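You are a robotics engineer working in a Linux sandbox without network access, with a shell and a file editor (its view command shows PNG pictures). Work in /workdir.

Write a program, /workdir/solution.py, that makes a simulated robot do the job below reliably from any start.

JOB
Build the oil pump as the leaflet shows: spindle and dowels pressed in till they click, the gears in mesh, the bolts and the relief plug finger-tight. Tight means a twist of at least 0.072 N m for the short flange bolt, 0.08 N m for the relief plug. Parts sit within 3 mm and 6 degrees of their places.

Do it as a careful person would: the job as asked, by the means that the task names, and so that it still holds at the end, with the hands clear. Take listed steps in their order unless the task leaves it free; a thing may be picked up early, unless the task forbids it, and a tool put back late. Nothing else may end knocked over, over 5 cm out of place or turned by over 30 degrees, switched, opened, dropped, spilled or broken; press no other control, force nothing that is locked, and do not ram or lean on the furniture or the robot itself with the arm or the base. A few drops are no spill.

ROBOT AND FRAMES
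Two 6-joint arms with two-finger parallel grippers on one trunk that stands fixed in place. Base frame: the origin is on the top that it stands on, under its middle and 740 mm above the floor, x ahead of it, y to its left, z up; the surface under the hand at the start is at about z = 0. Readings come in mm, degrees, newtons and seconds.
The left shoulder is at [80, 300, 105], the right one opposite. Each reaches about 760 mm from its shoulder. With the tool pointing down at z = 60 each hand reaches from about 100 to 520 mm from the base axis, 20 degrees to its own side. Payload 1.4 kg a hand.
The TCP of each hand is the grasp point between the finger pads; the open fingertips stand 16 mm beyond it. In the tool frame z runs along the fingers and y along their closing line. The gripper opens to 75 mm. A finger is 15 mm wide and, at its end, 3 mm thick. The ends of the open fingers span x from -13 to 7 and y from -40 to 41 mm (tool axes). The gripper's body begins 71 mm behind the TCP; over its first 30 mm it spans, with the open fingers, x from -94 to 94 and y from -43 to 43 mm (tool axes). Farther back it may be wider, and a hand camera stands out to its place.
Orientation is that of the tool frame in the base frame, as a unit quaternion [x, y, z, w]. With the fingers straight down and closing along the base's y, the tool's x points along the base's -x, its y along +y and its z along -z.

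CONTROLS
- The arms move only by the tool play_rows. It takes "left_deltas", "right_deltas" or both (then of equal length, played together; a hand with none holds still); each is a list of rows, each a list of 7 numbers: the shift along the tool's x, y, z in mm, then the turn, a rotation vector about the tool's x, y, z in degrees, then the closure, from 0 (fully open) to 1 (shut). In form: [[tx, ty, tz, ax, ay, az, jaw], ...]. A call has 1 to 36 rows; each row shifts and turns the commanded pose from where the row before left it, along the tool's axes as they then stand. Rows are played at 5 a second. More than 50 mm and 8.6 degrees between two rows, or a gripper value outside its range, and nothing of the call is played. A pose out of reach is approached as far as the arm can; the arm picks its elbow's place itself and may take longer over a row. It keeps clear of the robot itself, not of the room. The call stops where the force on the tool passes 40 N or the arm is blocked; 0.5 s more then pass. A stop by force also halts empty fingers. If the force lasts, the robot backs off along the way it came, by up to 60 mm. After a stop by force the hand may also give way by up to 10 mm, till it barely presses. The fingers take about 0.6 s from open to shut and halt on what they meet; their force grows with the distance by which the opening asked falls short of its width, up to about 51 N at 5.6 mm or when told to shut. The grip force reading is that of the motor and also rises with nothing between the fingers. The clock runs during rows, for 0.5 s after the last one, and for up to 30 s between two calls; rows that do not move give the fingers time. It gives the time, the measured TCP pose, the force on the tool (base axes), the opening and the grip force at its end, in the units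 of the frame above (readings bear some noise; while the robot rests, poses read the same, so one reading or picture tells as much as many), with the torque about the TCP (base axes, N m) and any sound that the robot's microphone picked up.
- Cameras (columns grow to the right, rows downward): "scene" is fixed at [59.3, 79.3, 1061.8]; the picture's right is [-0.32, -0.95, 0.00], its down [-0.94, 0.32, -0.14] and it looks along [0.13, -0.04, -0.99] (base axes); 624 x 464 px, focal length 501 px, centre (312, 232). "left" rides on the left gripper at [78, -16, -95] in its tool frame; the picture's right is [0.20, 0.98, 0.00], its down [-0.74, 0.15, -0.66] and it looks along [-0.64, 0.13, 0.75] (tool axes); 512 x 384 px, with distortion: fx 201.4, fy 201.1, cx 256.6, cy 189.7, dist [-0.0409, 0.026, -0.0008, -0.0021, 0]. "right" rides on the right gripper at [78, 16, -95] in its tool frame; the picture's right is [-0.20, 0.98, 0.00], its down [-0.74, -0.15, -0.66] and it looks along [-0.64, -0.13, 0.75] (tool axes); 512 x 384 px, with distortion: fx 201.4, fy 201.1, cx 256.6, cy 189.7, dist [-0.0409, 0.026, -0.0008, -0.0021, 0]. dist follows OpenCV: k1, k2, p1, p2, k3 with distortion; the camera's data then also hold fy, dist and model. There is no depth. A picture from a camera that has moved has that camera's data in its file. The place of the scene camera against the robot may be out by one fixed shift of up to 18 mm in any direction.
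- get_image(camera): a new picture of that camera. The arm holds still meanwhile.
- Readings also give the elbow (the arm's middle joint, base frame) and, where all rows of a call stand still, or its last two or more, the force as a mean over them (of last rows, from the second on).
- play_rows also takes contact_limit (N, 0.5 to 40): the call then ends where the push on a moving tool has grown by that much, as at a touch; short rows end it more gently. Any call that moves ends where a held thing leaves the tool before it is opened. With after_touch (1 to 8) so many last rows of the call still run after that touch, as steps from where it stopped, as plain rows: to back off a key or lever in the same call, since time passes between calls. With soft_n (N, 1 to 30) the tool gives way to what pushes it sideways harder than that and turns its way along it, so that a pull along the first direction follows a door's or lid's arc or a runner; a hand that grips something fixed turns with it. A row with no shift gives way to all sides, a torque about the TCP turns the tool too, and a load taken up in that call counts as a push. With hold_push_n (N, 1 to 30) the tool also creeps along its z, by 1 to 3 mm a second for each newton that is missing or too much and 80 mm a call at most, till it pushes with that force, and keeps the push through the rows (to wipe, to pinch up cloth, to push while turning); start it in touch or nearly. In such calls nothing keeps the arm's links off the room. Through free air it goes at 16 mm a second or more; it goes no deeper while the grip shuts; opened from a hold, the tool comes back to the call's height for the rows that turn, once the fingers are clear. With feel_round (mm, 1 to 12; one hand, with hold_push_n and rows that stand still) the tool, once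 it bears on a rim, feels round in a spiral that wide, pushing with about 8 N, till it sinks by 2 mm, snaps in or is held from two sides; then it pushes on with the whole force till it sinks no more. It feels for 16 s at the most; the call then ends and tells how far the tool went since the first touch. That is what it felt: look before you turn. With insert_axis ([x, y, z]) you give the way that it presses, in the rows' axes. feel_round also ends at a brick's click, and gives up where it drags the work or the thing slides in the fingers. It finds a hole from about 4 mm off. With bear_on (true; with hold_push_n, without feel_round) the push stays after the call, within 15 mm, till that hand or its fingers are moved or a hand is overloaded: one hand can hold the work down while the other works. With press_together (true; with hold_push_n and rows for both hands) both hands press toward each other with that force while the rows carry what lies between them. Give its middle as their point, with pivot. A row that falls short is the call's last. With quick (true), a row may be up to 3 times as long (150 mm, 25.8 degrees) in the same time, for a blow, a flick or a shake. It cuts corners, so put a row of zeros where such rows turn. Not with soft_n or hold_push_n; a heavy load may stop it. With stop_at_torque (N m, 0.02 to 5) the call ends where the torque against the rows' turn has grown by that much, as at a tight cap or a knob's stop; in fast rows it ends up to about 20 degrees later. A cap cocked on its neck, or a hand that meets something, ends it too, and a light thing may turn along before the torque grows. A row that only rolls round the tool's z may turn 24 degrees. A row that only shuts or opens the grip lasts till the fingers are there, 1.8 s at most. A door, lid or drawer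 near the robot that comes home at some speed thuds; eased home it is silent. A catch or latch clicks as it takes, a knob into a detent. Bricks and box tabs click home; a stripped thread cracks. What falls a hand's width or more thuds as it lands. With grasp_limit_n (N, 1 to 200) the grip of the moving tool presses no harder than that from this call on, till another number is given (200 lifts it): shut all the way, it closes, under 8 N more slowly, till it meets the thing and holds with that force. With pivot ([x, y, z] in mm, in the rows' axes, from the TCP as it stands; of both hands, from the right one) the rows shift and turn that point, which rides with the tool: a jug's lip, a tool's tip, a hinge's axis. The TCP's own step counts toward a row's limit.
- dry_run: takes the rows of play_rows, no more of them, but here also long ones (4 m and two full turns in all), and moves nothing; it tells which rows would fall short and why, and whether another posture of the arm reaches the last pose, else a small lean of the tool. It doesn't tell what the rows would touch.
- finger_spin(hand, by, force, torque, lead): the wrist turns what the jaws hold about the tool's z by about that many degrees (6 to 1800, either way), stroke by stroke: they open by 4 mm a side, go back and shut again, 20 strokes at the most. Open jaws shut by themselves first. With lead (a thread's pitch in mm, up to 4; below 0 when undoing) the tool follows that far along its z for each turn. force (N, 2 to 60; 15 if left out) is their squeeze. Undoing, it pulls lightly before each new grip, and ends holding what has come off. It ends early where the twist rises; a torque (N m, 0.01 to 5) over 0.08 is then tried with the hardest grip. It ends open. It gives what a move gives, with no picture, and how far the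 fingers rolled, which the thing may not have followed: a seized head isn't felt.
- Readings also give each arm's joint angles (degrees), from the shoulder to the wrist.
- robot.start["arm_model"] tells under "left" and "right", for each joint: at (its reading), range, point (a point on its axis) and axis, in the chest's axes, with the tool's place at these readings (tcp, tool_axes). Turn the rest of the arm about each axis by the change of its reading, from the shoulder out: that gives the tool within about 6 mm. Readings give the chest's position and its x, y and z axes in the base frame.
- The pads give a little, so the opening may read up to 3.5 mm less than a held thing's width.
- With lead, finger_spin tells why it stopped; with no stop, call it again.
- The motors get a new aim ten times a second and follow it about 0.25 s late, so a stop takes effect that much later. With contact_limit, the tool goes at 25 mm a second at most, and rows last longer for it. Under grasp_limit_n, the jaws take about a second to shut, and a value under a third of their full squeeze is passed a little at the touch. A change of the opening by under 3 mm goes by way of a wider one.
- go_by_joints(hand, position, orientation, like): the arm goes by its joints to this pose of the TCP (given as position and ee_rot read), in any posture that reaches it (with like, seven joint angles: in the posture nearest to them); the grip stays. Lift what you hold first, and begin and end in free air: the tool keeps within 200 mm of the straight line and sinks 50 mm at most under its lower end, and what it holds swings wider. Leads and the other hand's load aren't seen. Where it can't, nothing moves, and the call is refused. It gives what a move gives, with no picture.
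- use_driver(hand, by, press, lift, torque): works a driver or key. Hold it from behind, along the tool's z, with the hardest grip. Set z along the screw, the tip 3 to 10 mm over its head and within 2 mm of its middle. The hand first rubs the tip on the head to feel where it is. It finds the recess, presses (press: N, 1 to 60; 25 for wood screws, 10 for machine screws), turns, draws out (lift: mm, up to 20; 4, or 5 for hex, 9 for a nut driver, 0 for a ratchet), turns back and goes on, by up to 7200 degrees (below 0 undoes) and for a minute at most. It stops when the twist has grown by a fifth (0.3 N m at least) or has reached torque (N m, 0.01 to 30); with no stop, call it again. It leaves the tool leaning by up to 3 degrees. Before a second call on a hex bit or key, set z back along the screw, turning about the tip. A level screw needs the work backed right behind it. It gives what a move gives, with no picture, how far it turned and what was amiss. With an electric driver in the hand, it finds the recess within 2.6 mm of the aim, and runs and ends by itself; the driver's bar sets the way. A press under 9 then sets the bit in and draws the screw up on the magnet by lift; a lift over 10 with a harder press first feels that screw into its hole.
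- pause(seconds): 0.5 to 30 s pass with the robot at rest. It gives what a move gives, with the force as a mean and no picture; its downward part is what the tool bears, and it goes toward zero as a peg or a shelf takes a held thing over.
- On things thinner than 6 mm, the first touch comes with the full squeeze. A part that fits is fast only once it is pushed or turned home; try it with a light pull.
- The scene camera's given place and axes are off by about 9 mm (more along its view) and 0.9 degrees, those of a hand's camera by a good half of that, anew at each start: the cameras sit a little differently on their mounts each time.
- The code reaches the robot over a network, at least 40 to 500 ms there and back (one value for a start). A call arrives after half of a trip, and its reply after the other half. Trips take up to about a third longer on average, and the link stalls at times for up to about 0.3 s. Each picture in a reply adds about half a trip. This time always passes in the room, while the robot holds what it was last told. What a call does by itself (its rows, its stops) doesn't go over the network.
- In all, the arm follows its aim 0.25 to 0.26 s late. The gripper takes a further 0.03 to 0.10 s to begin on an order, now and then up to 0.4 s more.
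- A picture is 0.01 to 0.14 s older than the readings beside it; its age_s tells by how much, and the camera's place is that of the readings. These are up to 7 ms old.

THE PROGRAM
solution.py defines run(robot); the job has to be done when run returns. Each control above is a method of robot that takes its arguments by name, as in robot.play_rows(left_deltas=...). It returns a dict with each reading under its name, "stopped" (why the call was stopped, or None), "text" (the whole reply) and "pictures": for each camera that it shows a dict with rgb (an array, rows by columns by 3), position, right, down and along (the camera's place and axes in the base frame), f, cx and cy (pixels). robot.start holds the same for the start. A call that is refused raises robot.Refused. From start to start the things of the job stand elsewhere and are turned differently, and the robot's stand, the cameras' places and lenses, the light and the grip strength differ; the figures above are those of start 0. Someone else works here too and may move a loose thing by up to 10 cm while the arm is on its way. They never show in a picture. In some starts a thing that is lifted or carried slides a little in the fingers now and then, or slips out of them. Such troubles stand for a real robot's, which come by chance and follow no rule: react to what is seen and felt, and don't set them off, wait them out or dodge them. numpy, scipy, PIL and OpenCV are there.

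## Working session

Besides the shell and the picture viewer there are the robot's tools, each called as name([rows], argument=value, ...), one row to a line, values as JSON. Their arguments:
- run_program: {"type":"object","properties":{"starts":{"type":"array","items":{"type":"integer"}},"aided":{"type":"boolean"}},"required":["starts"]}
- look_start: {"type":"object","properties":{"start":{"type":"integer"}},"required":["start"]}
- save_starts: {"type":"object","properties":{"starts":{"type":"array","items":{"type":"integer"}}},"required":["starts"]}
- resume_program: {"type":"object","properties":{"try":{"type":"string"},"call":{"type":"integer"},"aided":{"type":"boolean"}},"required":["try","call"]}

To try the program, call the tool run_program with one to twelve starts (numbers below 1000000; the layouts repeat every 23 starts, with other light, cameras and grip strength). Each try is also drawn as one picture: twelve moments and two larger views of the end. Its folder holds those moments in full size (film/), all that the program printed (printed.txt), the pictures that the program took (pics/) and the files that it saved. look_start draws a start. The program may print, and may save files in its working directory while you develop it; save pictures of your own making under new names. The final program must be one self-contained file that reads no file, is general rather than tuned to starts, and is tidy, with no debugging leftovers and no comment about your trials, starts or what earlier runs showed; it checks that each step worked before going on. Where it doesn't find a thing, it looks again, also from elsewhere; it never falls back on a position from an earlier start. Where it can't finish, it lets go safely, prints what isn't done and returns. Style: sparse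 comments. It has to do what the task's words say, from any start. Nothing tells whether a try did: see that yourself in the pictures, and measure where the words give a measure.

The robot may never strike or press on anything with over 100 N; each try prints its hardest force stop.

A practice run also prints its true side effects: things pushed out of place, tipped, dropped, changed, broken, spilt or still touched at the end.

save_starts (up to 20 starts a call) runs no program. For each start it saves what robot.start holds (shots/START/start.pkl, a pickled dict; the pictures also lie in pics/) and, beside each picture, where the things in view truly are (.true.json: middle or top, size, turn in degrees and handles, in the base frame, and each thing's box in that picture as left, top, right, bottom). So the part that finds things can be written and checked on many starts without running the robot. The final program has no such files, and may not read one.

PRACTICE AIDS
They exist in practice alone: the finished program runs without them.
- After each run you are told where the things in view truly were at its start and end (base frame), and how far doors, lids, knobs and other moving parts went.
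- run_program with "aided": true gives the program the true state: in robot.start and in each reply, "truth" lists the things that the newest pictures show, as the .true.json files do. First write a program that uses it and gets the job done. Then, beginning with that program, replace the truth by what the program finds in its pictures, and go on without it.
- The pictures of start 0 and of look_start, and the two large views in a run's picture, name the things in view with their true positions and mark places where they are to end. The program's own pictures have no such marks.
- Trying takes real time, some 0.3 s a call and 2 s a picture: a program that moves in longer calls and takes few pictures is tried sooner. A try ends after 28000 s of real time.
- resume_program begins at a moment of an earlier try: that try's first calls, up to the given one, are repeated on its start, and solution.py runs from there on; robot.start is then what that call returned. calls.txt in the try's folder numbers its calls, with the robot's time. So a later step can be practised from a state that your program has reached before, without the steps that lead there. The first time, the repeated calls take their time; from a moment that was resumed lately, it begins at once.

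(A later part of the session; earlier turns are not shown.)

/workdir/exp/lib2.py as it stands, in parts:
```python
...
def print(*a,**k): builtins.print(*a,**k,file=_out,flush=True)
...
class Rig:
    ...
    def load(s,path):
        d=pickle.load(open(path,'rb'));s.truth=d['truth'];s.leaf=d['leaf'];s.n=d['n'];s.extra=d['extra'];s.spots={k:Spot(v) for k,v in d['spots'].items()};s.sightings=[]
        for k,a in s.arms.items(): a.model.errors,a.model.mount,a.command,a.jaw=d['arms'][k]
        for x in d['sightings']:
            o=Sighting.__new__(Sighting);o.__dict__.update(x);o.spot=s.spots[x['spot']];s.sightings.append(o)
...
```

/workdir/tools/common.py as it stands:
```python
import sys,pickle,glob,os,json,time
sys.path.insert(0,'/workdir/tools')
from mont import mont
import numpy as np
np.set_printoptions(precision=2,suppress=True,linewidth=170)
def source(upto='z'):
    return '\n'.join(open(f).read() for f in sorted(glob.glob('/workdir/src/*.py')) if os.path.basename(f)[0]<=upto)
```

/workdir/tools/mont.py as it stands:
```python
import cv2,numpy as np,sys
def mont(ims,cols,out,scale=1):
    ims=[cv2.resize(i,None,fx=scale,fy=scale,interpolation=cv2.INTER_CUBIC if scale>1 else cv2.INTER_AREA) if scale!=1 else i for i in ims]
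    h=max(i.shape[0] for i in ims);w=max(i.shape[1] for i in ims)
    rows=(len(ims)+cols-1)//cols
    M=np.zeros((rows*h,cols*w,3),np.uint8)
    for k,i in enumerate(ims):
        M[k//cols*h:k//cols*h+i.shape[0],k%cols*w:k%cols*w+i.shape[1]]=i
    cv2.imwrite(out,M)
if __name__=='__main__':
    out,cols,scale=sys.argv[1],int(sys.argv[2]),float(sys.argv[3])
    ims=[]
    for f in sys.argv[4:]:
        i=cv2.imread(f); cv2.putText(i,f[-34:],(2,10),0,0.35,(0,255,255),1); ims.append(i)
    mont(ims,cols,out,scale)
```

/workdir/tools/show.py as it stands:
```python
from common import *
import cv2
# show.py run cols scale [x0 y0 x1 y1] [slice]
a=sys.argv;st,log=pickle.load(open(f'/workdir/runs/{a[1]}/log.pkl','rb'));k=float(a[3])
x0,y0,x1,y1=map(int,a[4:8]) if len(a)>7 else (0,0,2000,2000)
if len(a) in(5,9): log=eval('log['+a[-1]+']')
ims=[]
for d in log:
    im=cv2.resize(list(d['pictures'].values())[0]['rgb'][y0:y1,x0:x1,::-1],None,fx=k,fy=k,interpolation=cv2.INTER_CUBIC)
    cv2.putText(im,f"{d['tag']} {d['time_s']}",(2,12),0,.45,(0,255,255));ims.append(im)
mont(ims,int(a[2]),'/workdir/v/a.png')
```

View /workdir/start0/pics/000_scene.png

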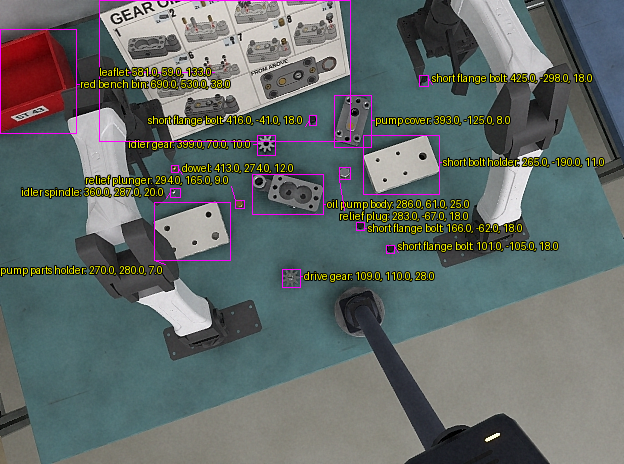

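run_program(starts=[35,36,37,38,39,40,41,42,43,44,45], aided=true)

```text
start 35: the program ran to its end; ended at 154 s after 96 calls; force stops 0; side effects: none; picture: runs/020_start35/film.png
truly, at the start (base frame, mm): oil pump body middle [347.0, -142.0, 25.0], turned 23.0 degrees; idler gear middle [296.0, -15.0, 10.0], turned -119.0 degrees; drive gear middle [314.0, 345.0, 28.0], turned 137.0 degrees; pump cover middle [211.0, 12.0, 8.0], turned 102.0 degrees; relief plunger middle [404.0, 110.0, 9.0], turned 38.0 degrees; idler spindle middle [343.0, 9.0, 20.0], turned -6.0 degrees; dowel middle [365.0, 115.0, 12.0], turned -178.0 degrees; short flange bolt middle [335.0, 42.0, 18.0], turned 177.0 degrees; short flange bolt middle [354.0, -57.0, 18.0], turned -141.0 degrees; short flange bolt middle [437.0, -19.0, 18.0], turned -127.0 degrees; short flange bolt middle [465.0, 39.0, 18.0], turned 57.0 degrees; relief plug middle [386.0, -258.0, 18.0], turned -59.0 degrees; short bolt holder middle [265.0, -290.0, 11.0], turned -90.0 degrees; pump parts holder middle [270.0, 180.0, 7.0], turned -90.0 degrees; leaflet middle [627.0, -72.0, 133.0], turned -79.0 degrees; red bench bin middle [690.0, 430.0, 38.0], turned -88.0 degrees
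truly, at the end (base frame, mm): oil pump body middle [347.0, -142.0, 25.0], turned 23.0 degrees; idler gear middle [296.0, -15.0, 10.0], turned -119.0 degrees; drive gear middle [314.0, 345.0, 28.0], turned 137.0 degrees; pump cover middle [211.0, 12.0, 8.0], turned 102.0 degrees; relief plunger middle [404.0, 110.0, 9.0], turned 38.0 degrees; idler spindle middle [343.0, 9.0, 20.0], turned -6.0 degrees; dowel middle [188.0, -78.0, 12.0], turned -107.0 degrees; dowel middle [365.0, 115.0, 12.0], turned -178.0 degrees; short flange bolt middle [335.0, 42.0, 18.0], turned 177.0 degrees; short flange bolt middle [354.0, -57.0, 18.0], turned -141.0 degrees; short flange bolt middle [437.0, -19.0, 18.0], turned -127.0 degrees; short flange bolt middle [465.0, 39.0, 18.0], turned 57.0 degrees; relief plug middle [386.0, -258.0, 18.0], turned -59.0 degrees; short bolt holder middle [265.0, -290.0, 11.0], turned -90.0 degrees; pump parts holder middle [270.0, 180.0, 7.0], turned -90.0 degrees

start 36: the program ran to its end; ended at 156 s after 95 calls; force stops 0; side effects: none; picture: runs/020_start36/film.png
truly, at the start (base frame, mm): oil pump body middle [115.0, 76.0, 25.0], turned -89.0 degrees; idler gear middle [414.0, 299.0, 10.0], turned 167.0 degrees; drive gear middle [266.0, 515.0, 28.0], turned 178.0 degrees; pump cover middle [334.0, 108.0, 8.0], turned -73.0 degrees; relief plunger middle [405.0, 196.0, 9.0], turned -49.0 degrees; idler spindle middle [516.0, 396.0, 20.0], turned -19.0 degrees; dowel middle [449.0, 168.0, 12.0], turned 82.0 degrees; dowel middle [350.0, 239.0, 12.0], turned -63.0 degrees; short flange bolt middle [335.0, -64.0, 18.0], turned 24.0 degrees; short flange bolt middle [196.0, 86.0, 18.0], turned -21.0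 degrees; short flange bolt middle [220.0, 22.0, 18.0], turned 50.0 degrees; short flange bolt middle [177.0, -98.0, 18.0], turned 57.0 degrees; relief plug middle [354.0, -109.0, 18.0], turned -163.0 degrees; pump parts holder middle [270.0, 380.0, 7.0], turned -90.0 degrees; short bolt holder middle [265.0, -90.0, 11.0], turned -90.0 degrees; leaflet middle [616.0, 54.0, 133.0], turned -100.0 degrees
truly, at the end (base frame, mm): oil pump body middle [115.0, 76.0, 25.0], turned -89.0 degrees; idler gear middle [414.0, 299.0, 10.0], turned 167.0 degrees; drive gear middle [266.0, 515.0, 28.0], turned 178.0 degrees; pump cover middle [334.0, 108.0, 8.0], turned -73.0 degrees; relief plunger middle [405.0, 196.0, 9.0], turned -49.0 degrees; idler spindle middle [516.0, 396.0, 20.0], turned -19.0 degrees; dowel middle [449.0, 168.0, 12.0], turned 82.0 degrees; dowel middle [350.0, 239.0, 12.0], turned -63.0 degrees; short flange bolt middle [335.0, -64.0, 18.0], turned 24.0 degrees; short flange bolt middle [196.0, 86.0, 18.0], turned -21.0 degrees; short flange bolt middle [220.0, 22.0, 18.0], turned 50.0 degrees; short flange bolt middle [177.0, -98.0, 18.0], turned 57.0 degrees; relief plug middle [354.0, -109.0, 18.0], turned -163.0 degrees; pump parts holder middle [270.0, 380.0, 7.0], turned -90.0 degrees; short bolt holder middle [265.0, -90.0, 11.0], turned -90.0 degrees

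start 37: the program ran to its end; ended at 158 s after 79 calls; force stops 0; side effects: none; picture: runs/020_start37/film.png
truly, at the start (base frame, mm): oil pump body middle [232.0, 103.0, 25.0], turned -4.0 degrees; idler gear middle [465.0, 517.0, 10.0], turned -65.0 degrees; drive gear middle [360.0, 337.0, 28.0], turned 73.0 degrees; pump cover middle [471.0, -48.0, 8.0], turned 164.0 degrees; relief plunger middle [167.0, 200.0, 9.0], turned 179.0 degrees; idler spindle middle [355.0, 123.0, 20.0], turned 93.0 degrees; dowel middle [407.0, 269.0, 12.0], turned 10.0 degrees; short flange bolt middle [403.0, 225.0, 18.0], turned -97.0 degrees; short flange bolt middle [438.0, -162.0, 18.0], turned 179.0 degrees; short flange bolt middle [315.0, 0.0, 18.0], turned 17.0 degrees; short flange bolt middle [365.0, -151.0, 18.0], turned 166.0 degrees; relief plug middle [119.0, 67.0, 18.0], turned -61.0 degrees; leaflet middle [539.0, 242.0, 133.0], turned -93.0 degrees; pump parts holder middle [270.0, 380.0, 7.0], turned -90.0 degrees; short bolt holder middle [265.0, -90.0, 11.0], turned -90.0 degrees
truly, at the end (base frame, mm): oil pump body middle [232.0, 103.0, 25.0], turned -4.0 degrees; idler gear middle [465.0, 517.0, 10.0], turned -65.0 degrees; drive gear middle [360.0, 337.0, 28.0], turned 73.0 degrees; pump cover middle [471.0, -48.0, 8.0], turned 164.0 degrees; relief plunger middle [167.0, 200.0, 9.0], turned 179.0 degrees; idler spindle middle [355.0, 123.0, 20.0], turned 93.0 degrees; short flange bolt middle [438.0, -162.0, 18.0], turned 179.0 degrees; short flange bolt middle [315.0, 0.0, 18.0], turned 17.0 degrees; short flange bolt middle [365.0, -151.0, 18.0], turned 166.0 degrees; relief plug middle [119.0, 67.0, 18.0],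 turned -61.0 degrees; pump parts holder middle [270.0, 380.0, 7.0], turned -90.0 degrees

start 38: the program ran to its end; ended at 149 s after 86 calls; force stops 0; side effects: none; picture: runs/020_start38/film.png
truly, at the start (base frame, mm): oil pump body middle [368.0, 199.0, 25.0], turned -2.0 degrees; idler gear middle [216.0, 208.0, 10.0], turned 29.0 degrees; drive gear middle [408.0, 291.0, 28.0], turned -157.0 degrees; pump cover middle [165.0, 101.0, 8.0], turned -30.0 degrees; idler spindle middle [391.0, 380.0, 20.0], turned 147.0 degrees; dowel middle [143.0, 239.0, 12.0], turned -179.0 degrees; dowel middle [138.0, 296.0, 12.0], turned -28.0 degrees; short flange bolt middle [409.0, -173.0, 18.0], turned -54.0 degrees; short flange bolt middle [320.0, 79.0, 18.0], turned 167.0 degrees; short flange bolt middle [441.0, 67.0, 18.0], turned -134.0 degrees; short flange bolt middle [267.0, 128.0, 18.0], turned 100.0 degrees; relief plug middle [257.0, -205.0, 18.0], turned -18.0 degrees; pump parts holder middle [270.0, 380.0, 7.0], turned -90.0 degrees; short bolt holder middle [265.0, -90.0, 11.0], turned -90.0 degrees; leaflet middle [612.0, 89.0, 133.0], turned -101.0 degrees; red bench bin middle [690.0, 630.0, 38.0], turned -88.0 degrees
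truly, at the end (base frame, mm): oil pump body middle [368.0, 199.0, 25.0], turned -2.0 degrees; idler gear middle [216.0, 208.0, 10.0], turned 29.0 degrees; drive gear middle [408.0, 291.0, 28.0], turned -157.0 degrees; pump cover middle [165.0, 101.0, 8.0], turned -30.0 degrees; relief plunger middle [198.0, 595.0, 9.0], turned -130.0 degrees; idler spindle middle [391.0, 380.0, 20.0], turned 147.0 degrees; dowel middle [143.0, 239.0, 12.0], turned -179.0 degrees; dowel middle [138.0, 296.0, 12.0], turned -28.0 degrees; short flange bolt middle [409.0, -173.0, 18.0], turned -54.0 degrees; short flange bolt middle [320.0, 79.0, 18.0], turned 167.0 degrees; short flange bolt middle [441.0, 67.0, 18.0], turned -134.0 degrees; short flange bolt middle [267.0, 128.0, 18.0], turned 100.0 degrees; relief plug middle [257.0, -205.0, 18.0], turned -18.0 degrees; pump parts holder middle [270.0, 380.0, 7.0], turned -90.0 degrees; short bolt holder middle [265.0, -90.0, 11.0], turned -90.0 degrees

start 39: the program ran to its end; ended at 147 s after 81 calls; force stops 0; side effects: none; picture: runs/020_start39/film.png
truly, at the start (base frame, mm): oil pump body middle [294.0, 177.0, 25.0], turned -31.0 degrees; idler gear middle [497.0, 559.0, 10.0], turned -119.0 degrees; drive gear middle [452.0, 146.0, 28.0], turned -76.0 degrees; pump cover middle [297.0, -178.0, 8.0], turned -146.0 degrees; relief plunger middle [422.0, 95.0, 9.0], turned -45.0 degrees; idler spindle middle [578.0, 288.0, 20.0], turned 29.0 degrees; dowel middle [311.0, 269.0, 12.0], turned -10.0 degrees; short flange bolt middle [422.0, 197.0, 18.0], turned 155.0 degrees; short flange bolt middle [325.0, 395.0, 18.0], turned 112.0 degrees; short flange bolt middle [123.0, 82.0, 18.0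], turned -116.0 degrees; short flange bolt middle [329.0, 7.0, 18.0], turned 10.0 degrees; relief plug middle [483.0, 84.0, 18.0], turned 93.0 degrees; pump parts holder middle [530.0, 361.0, 7.0], turned -135.0 degrees; leaflet middle [572.0, -15.0, 133.0], turned -134.0 degrees; short bolt holder middle [194.0, 32.0, 11.0], turned -135.0 degrees
truly, at the end (base frame, mm): oil pump body middle [294.0, 177.0, 25.0], turned -31.0 degrees; idler gear middle [497.0, 559.0, 10.0], turned -119.0 degrees; drive gear middle [452.0, 146.0, 28.0], turned -76.0 degrees; pump cover middle [297.0, -178.0, 8.0], turned -146.0 degrees; relief plunger middle [422.0, 95.0, 9.0], turned -45.0 degrees; idler spindle middle [578.0, 288.0, 20.0], turned 29.0 degrees; dowel middle [311.0, 269.0, 12.0], turned -10.0 degrees; dowel middle [473.0, 225.0, 12.0], turned 13.0 degrees; short flange bolt middle [422.0, 197.0, 18.0], turned 155.0 degrees; short flange bolt middle [325.0, 395.0, 18.0], turned 112.0 degrees; short flange bolt middle [329.0, 7.0, 18.0], turned 10.0 degrees; relief plug middle [483.0, 84.0, 18.0], turned 93.0 degrees; grey bench bin middle [28.0, -735.0, 38.0], turned -139.0 degrees; pump parts holder middle [530.0, 361.0, 7.0], turned -135.0 degrees

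start 40: the program ran to its end; ended at 130 s after 83 calls; force stops 0; side effects: none; picture: runs/020_start40/film.png
truly, at the start (base frame, mm): oil pump body middle [359.0, -33.0, 25.0], turned 44.0 degrees; idler gear middle [385.0, 130.0, 10.0], turned -50.0 degrees; drive gear middle [174.0, 270.0, 28.0], turned 65.0 degrees; pump cover middle [424.0, -267.0, 8.0], turned -4.0 degrees; relief plunger middle [286.0, 250.0, 9.0], turned -144.0 degrees; idler spindle middle [434.0, 199.0, 20.0], turned 148.0 degrees; dowel middle [331.0, 268.0, 12.0], turned 0.0 degrees; dowel middle [28.0, 88.0, 12.0], turned 22.0 degrees; short flange bolt middle [403.0, -134.0, 18.0], turned -38.0 degrees; short flange bolt middle [242.0, -149.0, 18.0], turned 80.0 degrees; short flange bolt middle [218.0, -52.0, 18.0], turned -71.0 degrees; short flange bolt middle [241.0, -110.0, 18.0], turned -117.0 degrees; relief plug middle [316.0, -179.0, 18.0], turned -56.0 degrees; short bolt holder middle [265.0, -340.0, 11.0], turned -90.0 degrees; pump parts holder middle [270.0, 130.0, 7.0], turned -90.0 degrees; leaflet middle [618.0, -66.0, 133.0], turned -85.0 degrees
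truly, at the end (base frame, mm): oil pump body middle [359.0, -33.0, 25.0], turned 44.0 degrees; idler gear middle [385.0, 130.0, 10.0], turned -50.0 degrees; drive gear middle [174.0, 270.0, 28.0], turned 65.0 degrees; pump cover middle [424.0, -267.0, 8.0], turned -4.0 degrees; relief plunger middle [286.0, 250.0, 9.0], turned -144.0 degrees; idler spindle middle [434.0, 199.0, 20.0], turned 148.0 degrees; dowel middle [331.0, 268.0, 12.0], turned 0.0 degrees; dowel middle [28.0, 88.0, 12.0], turned 22.0 degrees; short flange bolt middle [403.0, -134.0, 18.0], turned -38.0 degrees; short flange bolt middle [242.0, -149.0, 18.0], turned 80.0 degrees; short flange bolt middle [218.0, -52.0, 18.0], turned -71.0 degrees; short flange bolt middle [241.0, -110.0, 18.0], turned -117.0 degrees; relief plug middle [316.0, -179.0, 18.0], turned -56.0 degrees; short bolt holder middle [265.0, -340.0, 11.0], turned -90.0 degrees; pump parts holder middle [270.0, 130.0, 7.0], turned -90.0 degrees

start 41: the program ran to its end; ended at 171 s after 94 calls; force stops 0; side effects: none; picture: runs/020_start41/film.png
truly, at the start (base frame, mm): oil pump body middle [155.0, -2.0, 25.0], turned 74.0 degrees; idler gear middle [346.0, 104.0, 10.0], turned 147.0 degrees; drive gear middle [201.0, 356.0, 28.0], turned 173.0 degrees; pump cover middle [363.0, -59.0, 8.0], turned 87.0 degrees; relief plunger middle [142.0, 243.0, 9.0], turned -15.0 degrees; idler spindle middle [404.0, 240.0, 20.0], turned 128.0 degrees; dowel middle [261.0, 40.0, 12.0], turned -47.0 degrees; dowel middle [288.0, -77.0, 12.0], turned -65.0 degrees; short flange bolt middle [398.0, -230.0, 18.0], turned 22.0 degrees; short flange bolt middle [422.0, 45.0, 18.0], turned -123.0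 degrees; short flange bolt middle [203.0, -348.0, 18.0], turned 1.0 degrees; short flange bolt middle [358.0, 49.0, 18.0], turned -89.0 degrees; relief plug middle [386.0, -285.0, 18.0], turned -168.0 degrees; pump parts holder middle [270.0, 230.0, 7.0], turned -90.0 degrees; short bolt holder middle [265.0, -240.0, 11.0], turned -90.0 degrees; leaflet middle [580.0, 6.0, 133.0], turned -90.0 degrees
truly, at the end (base frame, mm): oil pump body middle [155.0, -2.0, 25.0], turned 74.0 degrees; idler gear middle [346.0, 104.0, 10.0], turned 147.0 degrees; drive gear middle [201.0, 356.0, 28.0], turned 173.0 degrees; pump cover middle [363.0, -59.0, 8.0], turned 87.0 degrees; relief plunger middle [142.0, 243.0, 9.0], turned -15.0 degrees; idler spindle middle [404.0, 240.0, 20.0], turned 128.0 degrees; dowel middle [261.0, 40.0, 12.0], turned -47.0 degrees; short flange bolt middle [398.0, -230.0, 18.0], turned 22.0 degrees; short flange bolt middle [422.0, 45.0, 18.0], turned -123.0 degrees; short flange bolt middle [203.0, -348.0, 18.0], turned 1.0 degrees; short flange bolt middle [358.0, 49.0, 18.0], turned -89.0 degrees; relief plug middle [386.0, -285.0, 18.0], turned -168.0 degrees; pump parts holder middle [270.0, 230.0, 7.0], turned -90.0 degrees; short bolt holder middle [265.0, -240.0, 11.0], turned -90.0 degrees

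start 42: the program ran to its end; ended at 138 s after 88 calls; force stops 0; side effects: none; picture: runs/020_start42/film.png
truly, at the start (base frame, mm): oil pump body middle [127.0, -73.0, 25.0], turned -57.0 degrees; idler gear middle [278.0, -229.0, 10.0], turned 73.0 degrees; drive gear middle [429.0, -112.0, 28.0], turned 162.0 degrees; pump cover middle [388.0, -355.0, 8.0], turned -97.0 degrees; relief plunger middle [405.0, -22.0, 9.0], turned 137.0 degrees; idler spindle middle [198.0, 78.0, 20.0], turned 137.0 degrees; dowel middle [454.0, 13.0, 12.0], turned 62.0 degrees; short flange bolt middle [363.0, -261.0, 18.0], turned -121.0 degrees; short flange bolt middle [245.0, -46.0, 18.0], turned -46.0 degrees; short flange bolt middle [225.0, -271.0, 18.0], turned -26.0 degrees; short flange bolt middle [151.0, -279.0, 18.0], turned -49.0 degrees; short bolt holder middle [265.0, -390.0, 11.0], turned -90.0 degrees; leaflet middle [634.0, -208.0, 133.0], turned -88.0 degrees; pump parts holder middle [270.0, 80.0, 7.0], turned -90.0 degrees; red bench bin middle [690.0, 330.0, 38.0], turned -88.0 degrees
truly, at the end (base frame, mm): oil pump body middle [127.0, -73.0, 25.0], turned -57.0 degrees; idler gear middle [235.0, -154.0, 10.0], turned 84.0 degrees; drive gear middle [429.0, -112.0, 28.0], turned 162.0 degrees; pump cover middle [388.0, -355.0, 8.0], turned -97.0 degrees; idler spindle middle [198.0, 78.0, 20.0], turned 137.0 degrees; dowel middle [454.0, 13.0, 12.0], turned 62.0 degrees; dowel middle [220.0, 226.0, 12.0], turned -82.0 degrees; short flange bolt middle [363.0, -261.0, 18.0], turned -121.0 degrees; short flange bolt middle [245.0, -46.0, 18.0], turned -46.0 degrees; short flange bolt middle [225.0, -271.0, 18.0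], turned -26.0 degrees; short flange bolt middle [151.0, -279.0, 18.0], turned -49.0 degrees; relief plug middle [215.0, -528.0, 18.0], turned -87.0 degrees; short bolt holder middle [265.0, -390.0, 11.0], turned -90.0 degrees; pump parts holder middle [270.0, 80.0, 7.0], turned -90.0 degrees

start 43: the program ran to its end; ended at 147 s after 91 calls; force stops 0; side effects: none; picture: runs/020_start43/film.png
truly, at the start (base frame, mm): oil pump body middle [368.0, -82.0, 25.0], turned -60.0 degrees; idler gear middle [385.0, 145.0, 10.0], turned -44.0 degrees; drive gear middle [460.0, 240.0, 28.0], turned -103.0 degrees; pump cover middle [384.0, -350.0, 8.0], turned -131.0 degrees; relief plunger middle [89.0, 56.0, 9.0], turned -30.0 degrees; idler spindle middle [253.0, 14.0, 20.0], turned 69.0 degrees; dowel middle [119.0, 147.0, 12.0], turned -111.0 degrees; dowel middle [278.0, 308.0, 12.0], turned 45.0 degrees; short flange bolt middle [133.0, 8.0, 18.0], turned 33.0 degrees; short flange bolt middle [395.0, 48.0, 18.0], turned 62.0 degrees; short flange bolt middle [207.0, -108.0, 18.0], turned -132.0 degrees; short flange bolt middle [179.0, -59.0, 18.0], turned 140.0 degrees; relief plug middle [256.0, -126.0, 18.0], turned 91.0 degrees; short bolt holder middle [265.0, -290.0, 11.0], turned -90.0 degrees; pump parts holder middle [270.0, 180.0, 7.0], turned -90.0 degrees; leaflet middle [598.0, -31.0, 133.0], turned -96.0 degrees
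truly, at the end (base frame, mm): oil pump body middle [368.0, -82.0, 25.0], turned -60.0 degrees; idler gear middle [385.0, 145.0, 10.0], turned -44.0 degrees; drive gear middle [460.0, 240.0, 28.0], turned -103.0 degrees; pump cover middle [384.0, -350.0, 8.0], turned -131.0 degrees; relief plunger middle [89.0, 56.0, 9.0], turned -30.0 degrees; idler spindle middle [253.0, 14.0, 20.0], turned 69.0 degrees; dowel middle [119.0, 147.0, 12.0], turned -111.0 degrees; dowel middle [278.0, 308.0, 12.0], turned 45.0 degrees; short flange bolt middle [133.0, 8.0, 18.0], turned 33.0 degrees; short flange bolt middle [395.0, 48.0, 18.0], turned 62.0 degrees; short flange bolt middle [207.0, -108.0, 18.0], turned -132.0 degrees; short flange bolt middle [179.0, -59.0, 18.0], turned 140.0 degrees; relief plug middle [256.0, -126.0, 18.0], turned 91.0 degrees; short bolt holder middle [265.0, -290.0, 11.0], turned -90.0 degrees; pump parts holder middle [270.0, 180.0, 7.0], turned -90.0 degrees

start 44: the program ran to its end; ended at 140 s after 93 calls; force stops 0; side effects: none; picture: runs/020_start44/film.png
truly, at the start (base frame, mm): oil pump body middle [333.0, 39.0, 25.0], turned -153.0 degrees; idler gear middle [114.0, 133.0, 10.0], turned 47.0 degrees; drive gear middle [388.0, 188.0, 28.0], turned -6.0 degrees; pump cover middle [398.0, -338.0, 8.0], turned 171.0 degrees; relief plunger middle [453.0, 109.0, 9.0], turned -122.0 degrees; idler spindle middle [183.0, -38.0, 20.0], turned -50.0 degrees; dowel middle [216.0, 55.0, 12.0], turned -19.0 degrees; dowel middle [406.0, -85.0, 12.0], turned -35.0 degrees; short flange bolt middle [299.0, -69.0, 18.0], turned -94.0 degrees; short flange bolt middle [184.0, 31.0, 18.0], turned -169.0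 degrees; short flange bolt middle [330.0, -138.0, 18.0], turned 11.0 degrees; short flange bolt middle [75.0, -166.0, 18.0], turned -71.0 degrees; relief plug middle [125.0, -161.0, 18.0], turned 4.0 degrees; pump parts holder middle [270.0, 230.0, 7.0], turned -90.0 degrees; short bolt holder middle [265.0, -240.0, 11.0], turned -90.0 degrees; leaflet middle [620.0, -42.0, 133.0], turned -80.0 degrees
truly, at the end (base frame, mm): oil pump body middle [333.0, 39.0, 25.0], turned -153.0 degrees; idler gear middle [114.0, 133.0, 10.0], turned 47.0 degrees; drive gear middle [388.0, 188.0, 28.0], turned -6.0 degrees; pump cover middle [398.0, -338.0, 8.0], turned 171.0 degrees; relief plunger middle [453.0, 109.0, 9.0], turned -122.0 degrees; idler spindle middle [183.0, -38.0, 20.0], turned -50.0 degrees; dowel middle [216.0, 55.0, 12.0], turned -19.0 degrees; dowel middle [406.0, -85.0, 12.0], turned -35.0 degrees; short flange bolt middle [299.0, -69.0, 18.0], turned -94.0 degrees; short flange bolt middle [184.0, 31.0, 18.0], turned -169.0 degrees; short flange bolt middle [330.0, -138.0, 18.0], turned 11.0 degrees; short flange bolt middle [75.0, -166.0, 18.0], turned -71.0 degrees; relief plug middle [125.0, -161.0, 18.0], turned 4.0 degrees; pump parts holder middle [270.0, 230.0, 7.0], turned -90.0 degrees; short bolt holder middle [265.0, -240.0, 11.0], turned -90.0 degrees

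start 45: the program ran to its end; ended at 164 s after 84 calls; force stops 0; side effects: none; picture: runs/020_start45/film.png
truly, at the start (base frame, mm): oil pump body middle [207.0, -172.0, 25.0], turned 115.0 degrees; idler gear middle [378.0, 156.0, 10.0], turned -83.0 degrees; drive gear middle [310.0, 186.0, 28.0], turned 106.0 degrees; pump cover middle [355.0, -279.0, 8.0], turned 90.0 degrees; relief plunger middle [360.0, 269.0, 9.0], turned 62.0 degrees; idler spindle middle [98.0, 26.0, 20.0], turned -48.0 degrees; dowel middle [403.0, 102.0, 12.0], turned 150.0 degrees; dowel middle [359.0, 44.0, 12.0], turned -133.0 degrees; short flange bolt middle [352.0, -112.0, 18.0], turned -139.0 degrees; short flange bolt middle [93.0, -88.0, 18.0], turned -20.0 degrees; short flange bolt middle [218.0, -46.0, 18.0], turned 89.0 degrees; relief plug middle [302.0, -85.0, 18.0], turned 117.0 degrees; leaflet middle [550.0, -183.0, 133.0], turned -88.0 degrees; short bolt holder middle [215.0, -340.0, 11.0], turned -90.0 degrees; pump parts holder middle [220.0, 130.0, 7.0], turned -90.0 degrees; red bench bin middle [640.0, 380.0, 38.0], turned -88.0 degrees
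truly, at the end (base frame, mm): oil pump body middle [207.0, -172.0, 25.0], turned 115.0 degrees; idler gear middle [378.0, 156.0, 10.0], turned -83.0 degrees; drive gear middle [310.0, 186.0, 28.0], turned 106.0 degrees; pump cover middle [355.0, -279.0, 8.0], turned 90.0 degrees; relief plunger middle [360.0, 269.0, 9.0], turned 62.0 degrees; idler spindle middle [98.0, 26.0, 20.0], turned -48.0 degrees; dowel middle [403.0, 102.0, 12.0], turned 150.0 degrees; dowel middle [359.0, 44.0, 12.0], turned -133.0 degrees; short flange bolt middle [352.0, -112.0, 18.0], turned -139.0 degrees; short flange bolt middle [93.0, -88.0, 18.0], turned -20.0 degrees; short flange bolt middle [218.0, -46.0, 18.0], turned 89.0 degrees; short flange bolt middle [239.0, -479.0, 18.0], turned -153.0 degrees; relief plug middle [302.0, -85.0, 18.0], turned 117.0 degrees; short bolt holder middle [215.0, -340.0, 11.0], turned -90.0 degrees; pump parts holder middle [220.0, 130.0, 7.0], turned -90.0 degrees
```

```bash
cd /workdir; for s in 35 36 37 38 39 40 41 42 43 44 45; do echo "== $s"; cut -c1-200 runs/020_start$s/out.txt | grep -v -e real -e mount; done; cat > tools/t1.py <<'E'
from common import *
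st,log=pickle.load(open('/workdir/runs/019_start33/log.pkl','rb'))
for i,d in enumerate(log):
    p=[t for t in d.get('truth') or [] if t['name']=='relief plug']
    print(i,d['side'],d['tag'],d['time_s'],d.get(d['side']+'_position'),[(t['centre'],t['tilt']) for t in p])
print(log[20]['truth'][0]); print(log[20]['pictures'][log[20]['side']].keys())
E
cd tools && python t1.py
```

```text
== 35
misfits 20 [0.82 2.35 3.89] [0.81 3.89 1.22 0.61]
== 36
misfits 17 [0.59 1.08 1.83] [0.47 0.9  1.19 0.73]
== 37
misfits 18 [1.31 5.73 7.99] [3.69 6.83 3.57 3.75]
   ## 56 play_rows 105.8 None ["left hand out of reach, approached as far as the arm can: row 4 (row 4: the arm would meet the robot's body; short by 8.0 mm and 0.0 degrees)"]
== 38
misfits 17 [0.98 4.36 8.29] [0.7  0.4  0.78 0.62]
skip dowel [138.0, 296.0, 12.0]
skip oil pump body [368.0, 199.0, 25.0]
== 39
misfits 17 [0.44 2.3  8.23] [0.44 0.18 0.26 1.29]
   ## 78 play_rows 139.5 stopped in row 3 (right hand): the arm was blocked (forearm on something outside); the commanded pose is now the measured one ['the right forearm leant on something, up to 16 
skip oil pump body [294.0, 177.0, 25.0]
   ## 80 play_rows 146.5 None ['stops so far: 1']
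== 40
misfits 20 [1.18 2.19 2.47] [1.5  1.19 1.49 0.48]
skip dowel [28.0, 88.0, 12.0]
== 41
misfits 19 [0.59 1.89 2.02] [1.26 1.87 1.17 0.16]
== 42
misfits 17 [0.37 1.43 2.03] [0.25 2.03 1.74 0.13]
== 43
misfits 15 [1.23 2.1  2.52] [2.52 1.78 0.6  0.93]
== 44
misfits 15 [0.85 1.79 3.08] [1.25 1.1  0.75 0.35]
== 45
misfits 15 [0.46 1.28 1.54] [0.81 0.46 1.3  0.42]
0 left survey 3.2 [154.5, 506.1, 247.8] [([64.0, -50.0, 18.0], 0)]
1 left survey 5.8 [343.5, 478.6, 205.5] [([64.0, -50.0, 18.0], 0)]
2 left survey 11.9 [298.9, 301.6, 193.3] [([64.0, -50.0, 18.0], 0)]
3 left survey 14.1 [267.7, 99.6, 210.5] [([64.0, -50.0, 18.0], 0)]
4 left survey 15.9 [248.8, 65.5, 178.3] [([64.0, -50.0, 18.0], 0)]
5 left survey 17.9 [354.1, 143.7, 185.1] [([64.0, -50.0, 18.0], 0)]
6 left survey 20.8 [354.0, 443.3, 198.7] [([64.0, -50.0, 18.0], 0)]
7 left survey 23.4 [144.8, 466.0, 184.8] [([64.0, -50.0, 18.0], 0)]
8 right survey 26.9 [154.8, -507.7, 249.1] [([64.0, -50.0, 18.0], 0)]
9 right survey 29.6 [344.1, -480.6, 203.6] [([64.0, -50.0, 18.0], 0)]
10 right survey 35.6 [297.2, -299.6, 193.6] [([64.0, -50.0, 18.0], 0)]
11 right survey 37.8 [268.3, -103.3, 208.3] [([64.0, -50.0, 18.0], 0)]
12 right survey 39.6 [248.8, -65.5, 178.8] [([64.0, -50.0, 18.0], 0)]
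13 right survey 41.7 [355.5, -145.0, 183.4] [([64.0, -50.0, 18.0], 0)]
14 right survey 44.5 [352.6, -442.9, 197.1] [([64.0, -50.0, 18.0], 0)]
15 right survey 47.1 [142.6, -465.5, 182.5] [([64.0, -50.0, 18.0], 0)]
16 left park 47.1 [144.8, 465.9, 184.5] [([64.0, -50.0, 18.0], 0)]
17 scene scene 47.1 None [([64.0, -50.0, 18.0], 0)]
18 left dowel 55.1 [438.8, 331.5, 89.6] [([64.0, -50.0, 18.0], 0)]
19 left dowel near 57.1 [441.3, 331.7, 37.2] [([64.0, -50.0, 18.0], 0)]
20 left drive gear 60.4 [444.7, 183.8, 89.6] [([64.0, -50.0, 18.0], 0)]
21 left drive gear near 62.1 [444.8, 184.6, 69.0] [([64.0, -50.0, 18.0], 0)]
22 left dowel 65.3 [363.8, 156.7, 85.9] [([64.0, -50.0, 18.0], 0)]
23 left dowel near 67.4 [363.2, 156.4, 35.8] [([64.0, -50.0, 18.0], 0)]
24 left relief plunger 70.7 [394.3, 27.1, 86.9] [([64.0, -50.0, 18.0], 0)]
25 left oil pump body 77.0 [299.3, 9.1, 85.6] [([64.0, -50.0, 18.0], 0)]
26 left idler spindle 79.2 [144.3, 105.2, 87.6] [([64.0, -50.0, 18.0], 0)]
27 left idler spindle near 81.0 [144.2, 103.8, 52.8] [([64.0, -50.0, 18.0], 0)]
28 left idler gear 85.3 [118.2, 158.5, 88.1] [([64.0, -50.0, 18.0], 0)]
29 right pump cover 100.7 [438.9, -270.6, 87.8] [([64.0, -50.0, 18.0], 0)]
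30 right short flange bolt 106.8 [464.6, -162.1, 88.9] [([64.0, -50.0, 18.0], 0)]
31 right short flange bolt near 108.6 [465.1, -162.0, 49.3] [([64.0, -50.0, 18.0], 0)]
32 right short flange bolt 115.1 [398.5, -118.4, 83.2] [([64.0, -50.0, 18.0], 0)]
33 right short flange bolt near 117.0 [399.5, -118.1, 47.7] [([64.0, -50.0, 18.0], 0)]
34 right oil pump body 123.7 [302.5, -0.7, 90.7] [([64.0, -50.0, 18.0], 0)]
35 right relief plug 129.0 [69.9, -58.7, 84.6] [([49.0, -123.0, 10.0], 76)]
{'name': 'oil pump body', 'centre': [281.0, -3.0, 25.0], 'size': [147.0, 58.0, 50.0], 'yaw': -149.0, 'tilt': 0, 'foot_top_z': [0.0, 50.0]}
dict_keys(['position', 'right', 'down', 'along', 'f', 'cx', 'cy', 'fy', 'dist', 'model', 'age_s', 'rgb'])
```

```bash
cd /workdir && python tools/show.py 019_start33 4 0.9 0:16
```

```text
(no output)
```

View /workdir/v/a.png

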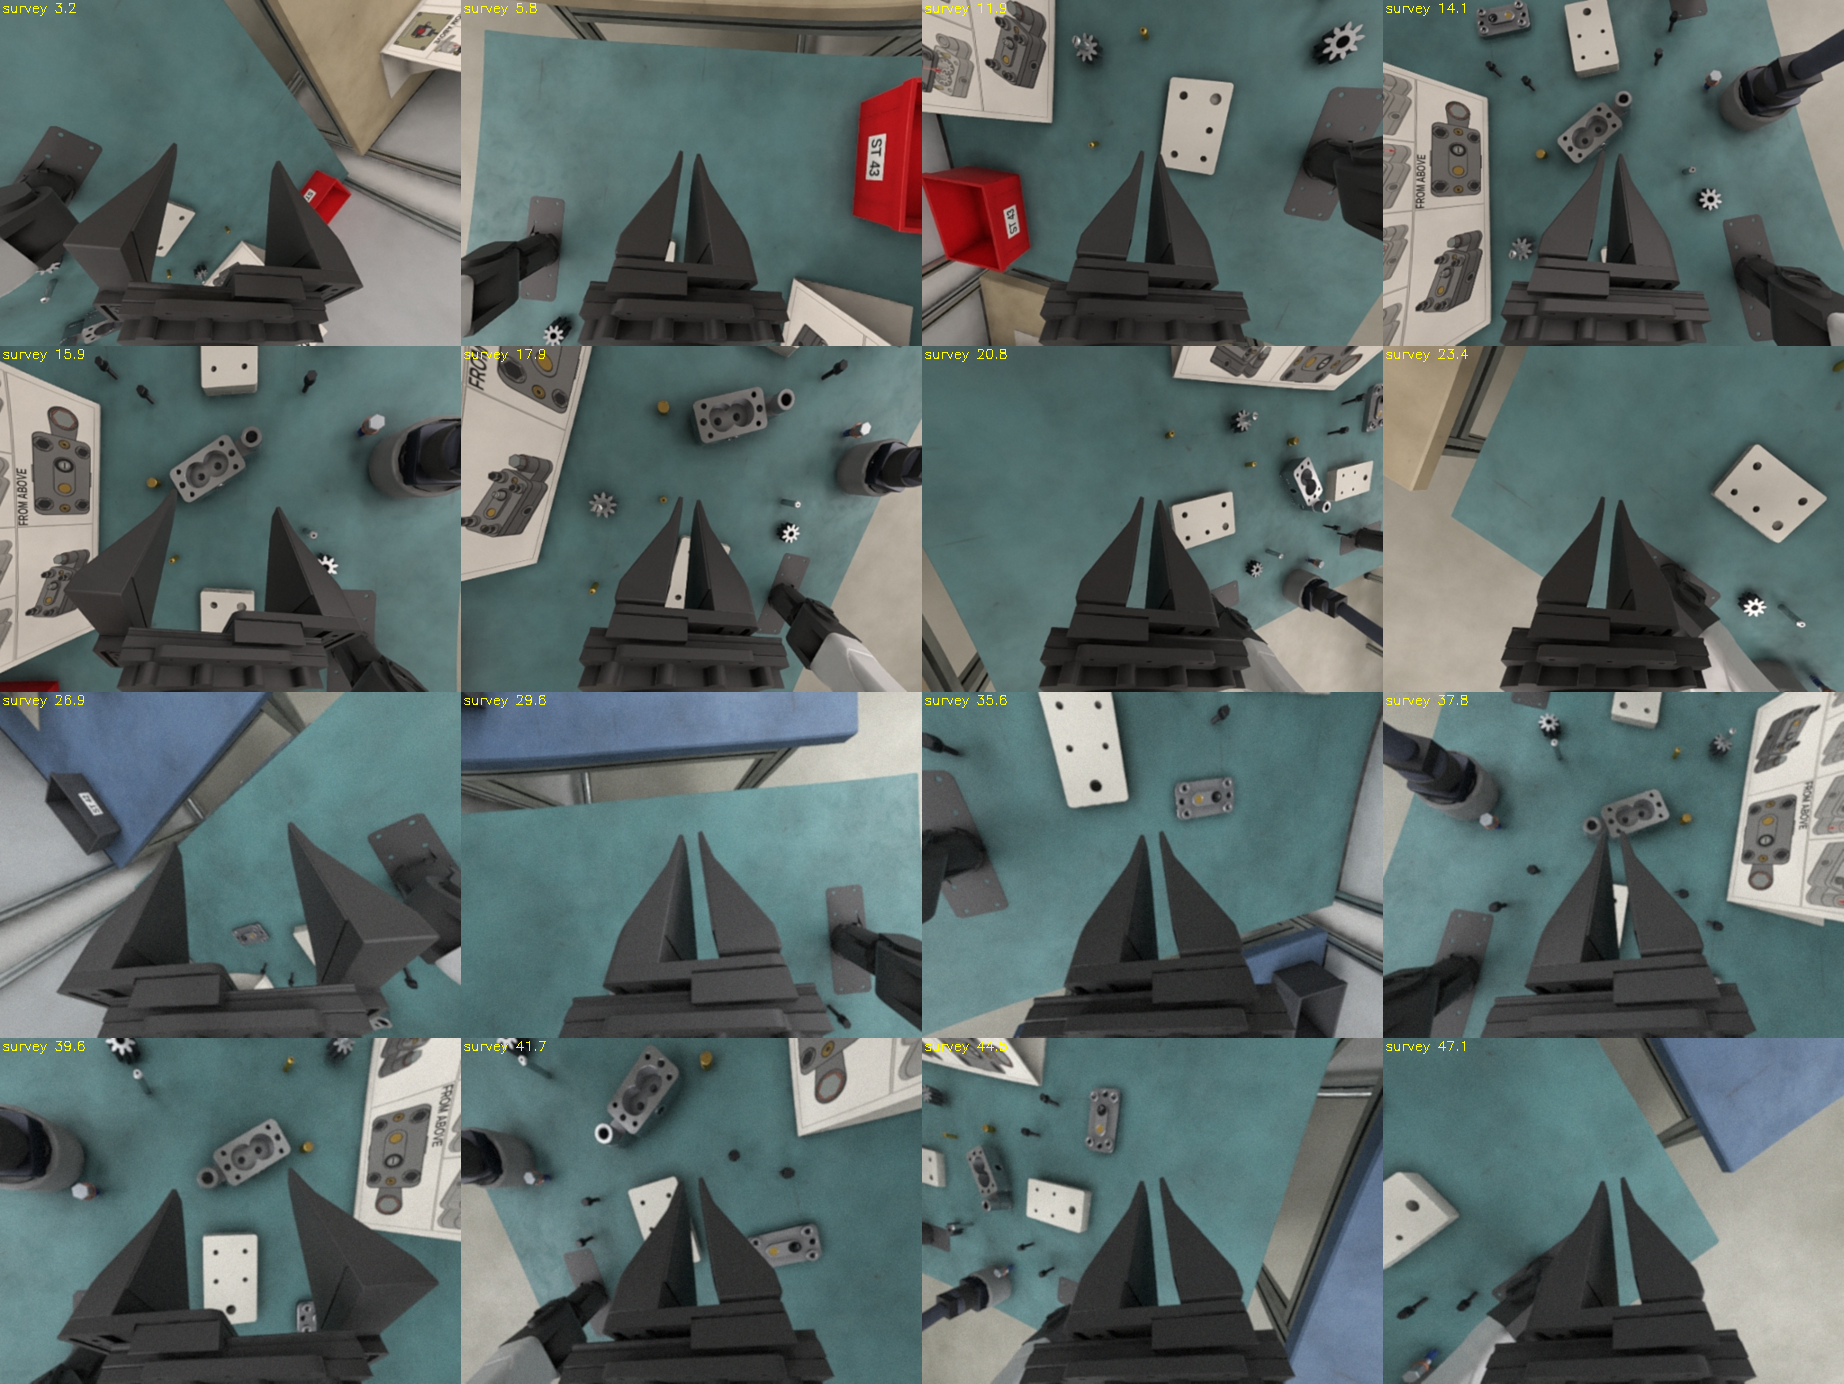

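```bash
cd /workdir && cat runs/020_start39/out.txt; grep -n "" runs/020_start39/calls.txt | sed -n 70,82p | cut -c1-200; cat > tools/t1.py <<'E'
from common import *
exec(source('f'))
st,log=pickle.load(open('/workdir/runs/020_start39/log.pkl','rb'))
for i,d in enumerate(log[-8:]):
    print(i,d['side'],d['tag'],d['time_s'],d.get(d['side']+'_position'),d.get(d['side']+'_joint angles'),d.get(d['side']+'_elbow'))
p=st['pictures']['scene'];print(p['position'])
cv2.imwrite('/workdir/v/a.png',cv2.resize(np.hstack([p['rgb'],log[17]['pictures']['scene']['rgb']])[...,::-1],None,fx=1.4,fy=1.4))
E
cd tools && python t1.py
```

```text
mount 0.9618320610687023
mount 0.9643765903307888
misfits 17 [0.44 2.3  8.23] [0.44 0.18 0.26 1.29]
   ## 78 play_rows 139.5 stopped in row 3 (right hand): the arm was blocked (forearm on something outside); the commanded pose is now the measured one ['the right forearm leant on something, up to 16 N', 'stops so far: 1', 'stopped in row 3 (right hand): the arm was blocked (forearm on something outside); the commanded pose is now the measured one']
skip oil pump body [294.0, 177.0, 25.0]
   ## 80 play_rows 146.5 None ['stops so far: 1']
real 199.50576400756836
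70:70 119.7 s get_image
71:71 122.2 s play_rows
72:72 122.7 s get_image
73:73 127.9 s play_rows
74:74 134.4 s play_rows
75:75 134.8 s get_image
76:76 136.4 s play_rows
77:77 136.8 s get_image
78:78 138.1 s play_rows
79:79 139.5 s play_rows
80:80 139.9 s get_image
81:81 146.5 s play_rows
0 left drive gear near 104.5 [452.1, 142.5, 66.1] [25.0, 44.0, 0.0, 57.1, 77.6, 90.8, -28.0] [244.1, 214.0, 294.9]
1 left relief plug 109.6 [483.6, 78.6, 91.2] [32.8, 44.6, 0.0, 50.6, 82.6, 90.4, -105.2] [232.9, 189.0, 293.0]
2 left relief plug near 112.0 [482.6, 78.8, 48.0] [32.9, 44.3, 0.0, 60.9, 73.2, 90.4, -105.2] [232.0, 189.0, 293.9]
3 left oil pump body 119.3 [277.4, 184.5, 87.4] [20.3, -0.8, 0.0, 113.8, 65.5, 90.5, 51.2] [75.1, 293.9, 369.1]
4 left relief plunger 122.2 [420.6, 92.0, 90.5] [24.2, 29.6, 0.0, 75.0, 73.2, 90.7, 93.1] [197.0, 238.1, 335.1]
5 right grey bench bin 134.4 [26.4, -734.0, 96.2] [-88.1, 35.5, 0.0, 64.9, 78.5, 91.5, -93.4] [65.9, -473.1, 320.2]
6 right grey bench bin near 136.4 [26.2, -734.0, 95.0] [-88.1, 35.5, 0.0, 65.1, 78.2, 91.5, -93.4] [65.9, -473.1, 320.2]
7 right pump cover 139.5 [58.3, -725.8, 94.9] [-84.0, 33.9, 0.0, 67.5, 78.3, 90.9, -93.8] [77.9, -465.9, 324.1]
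[ -73.8  334.7 1395.2]
```

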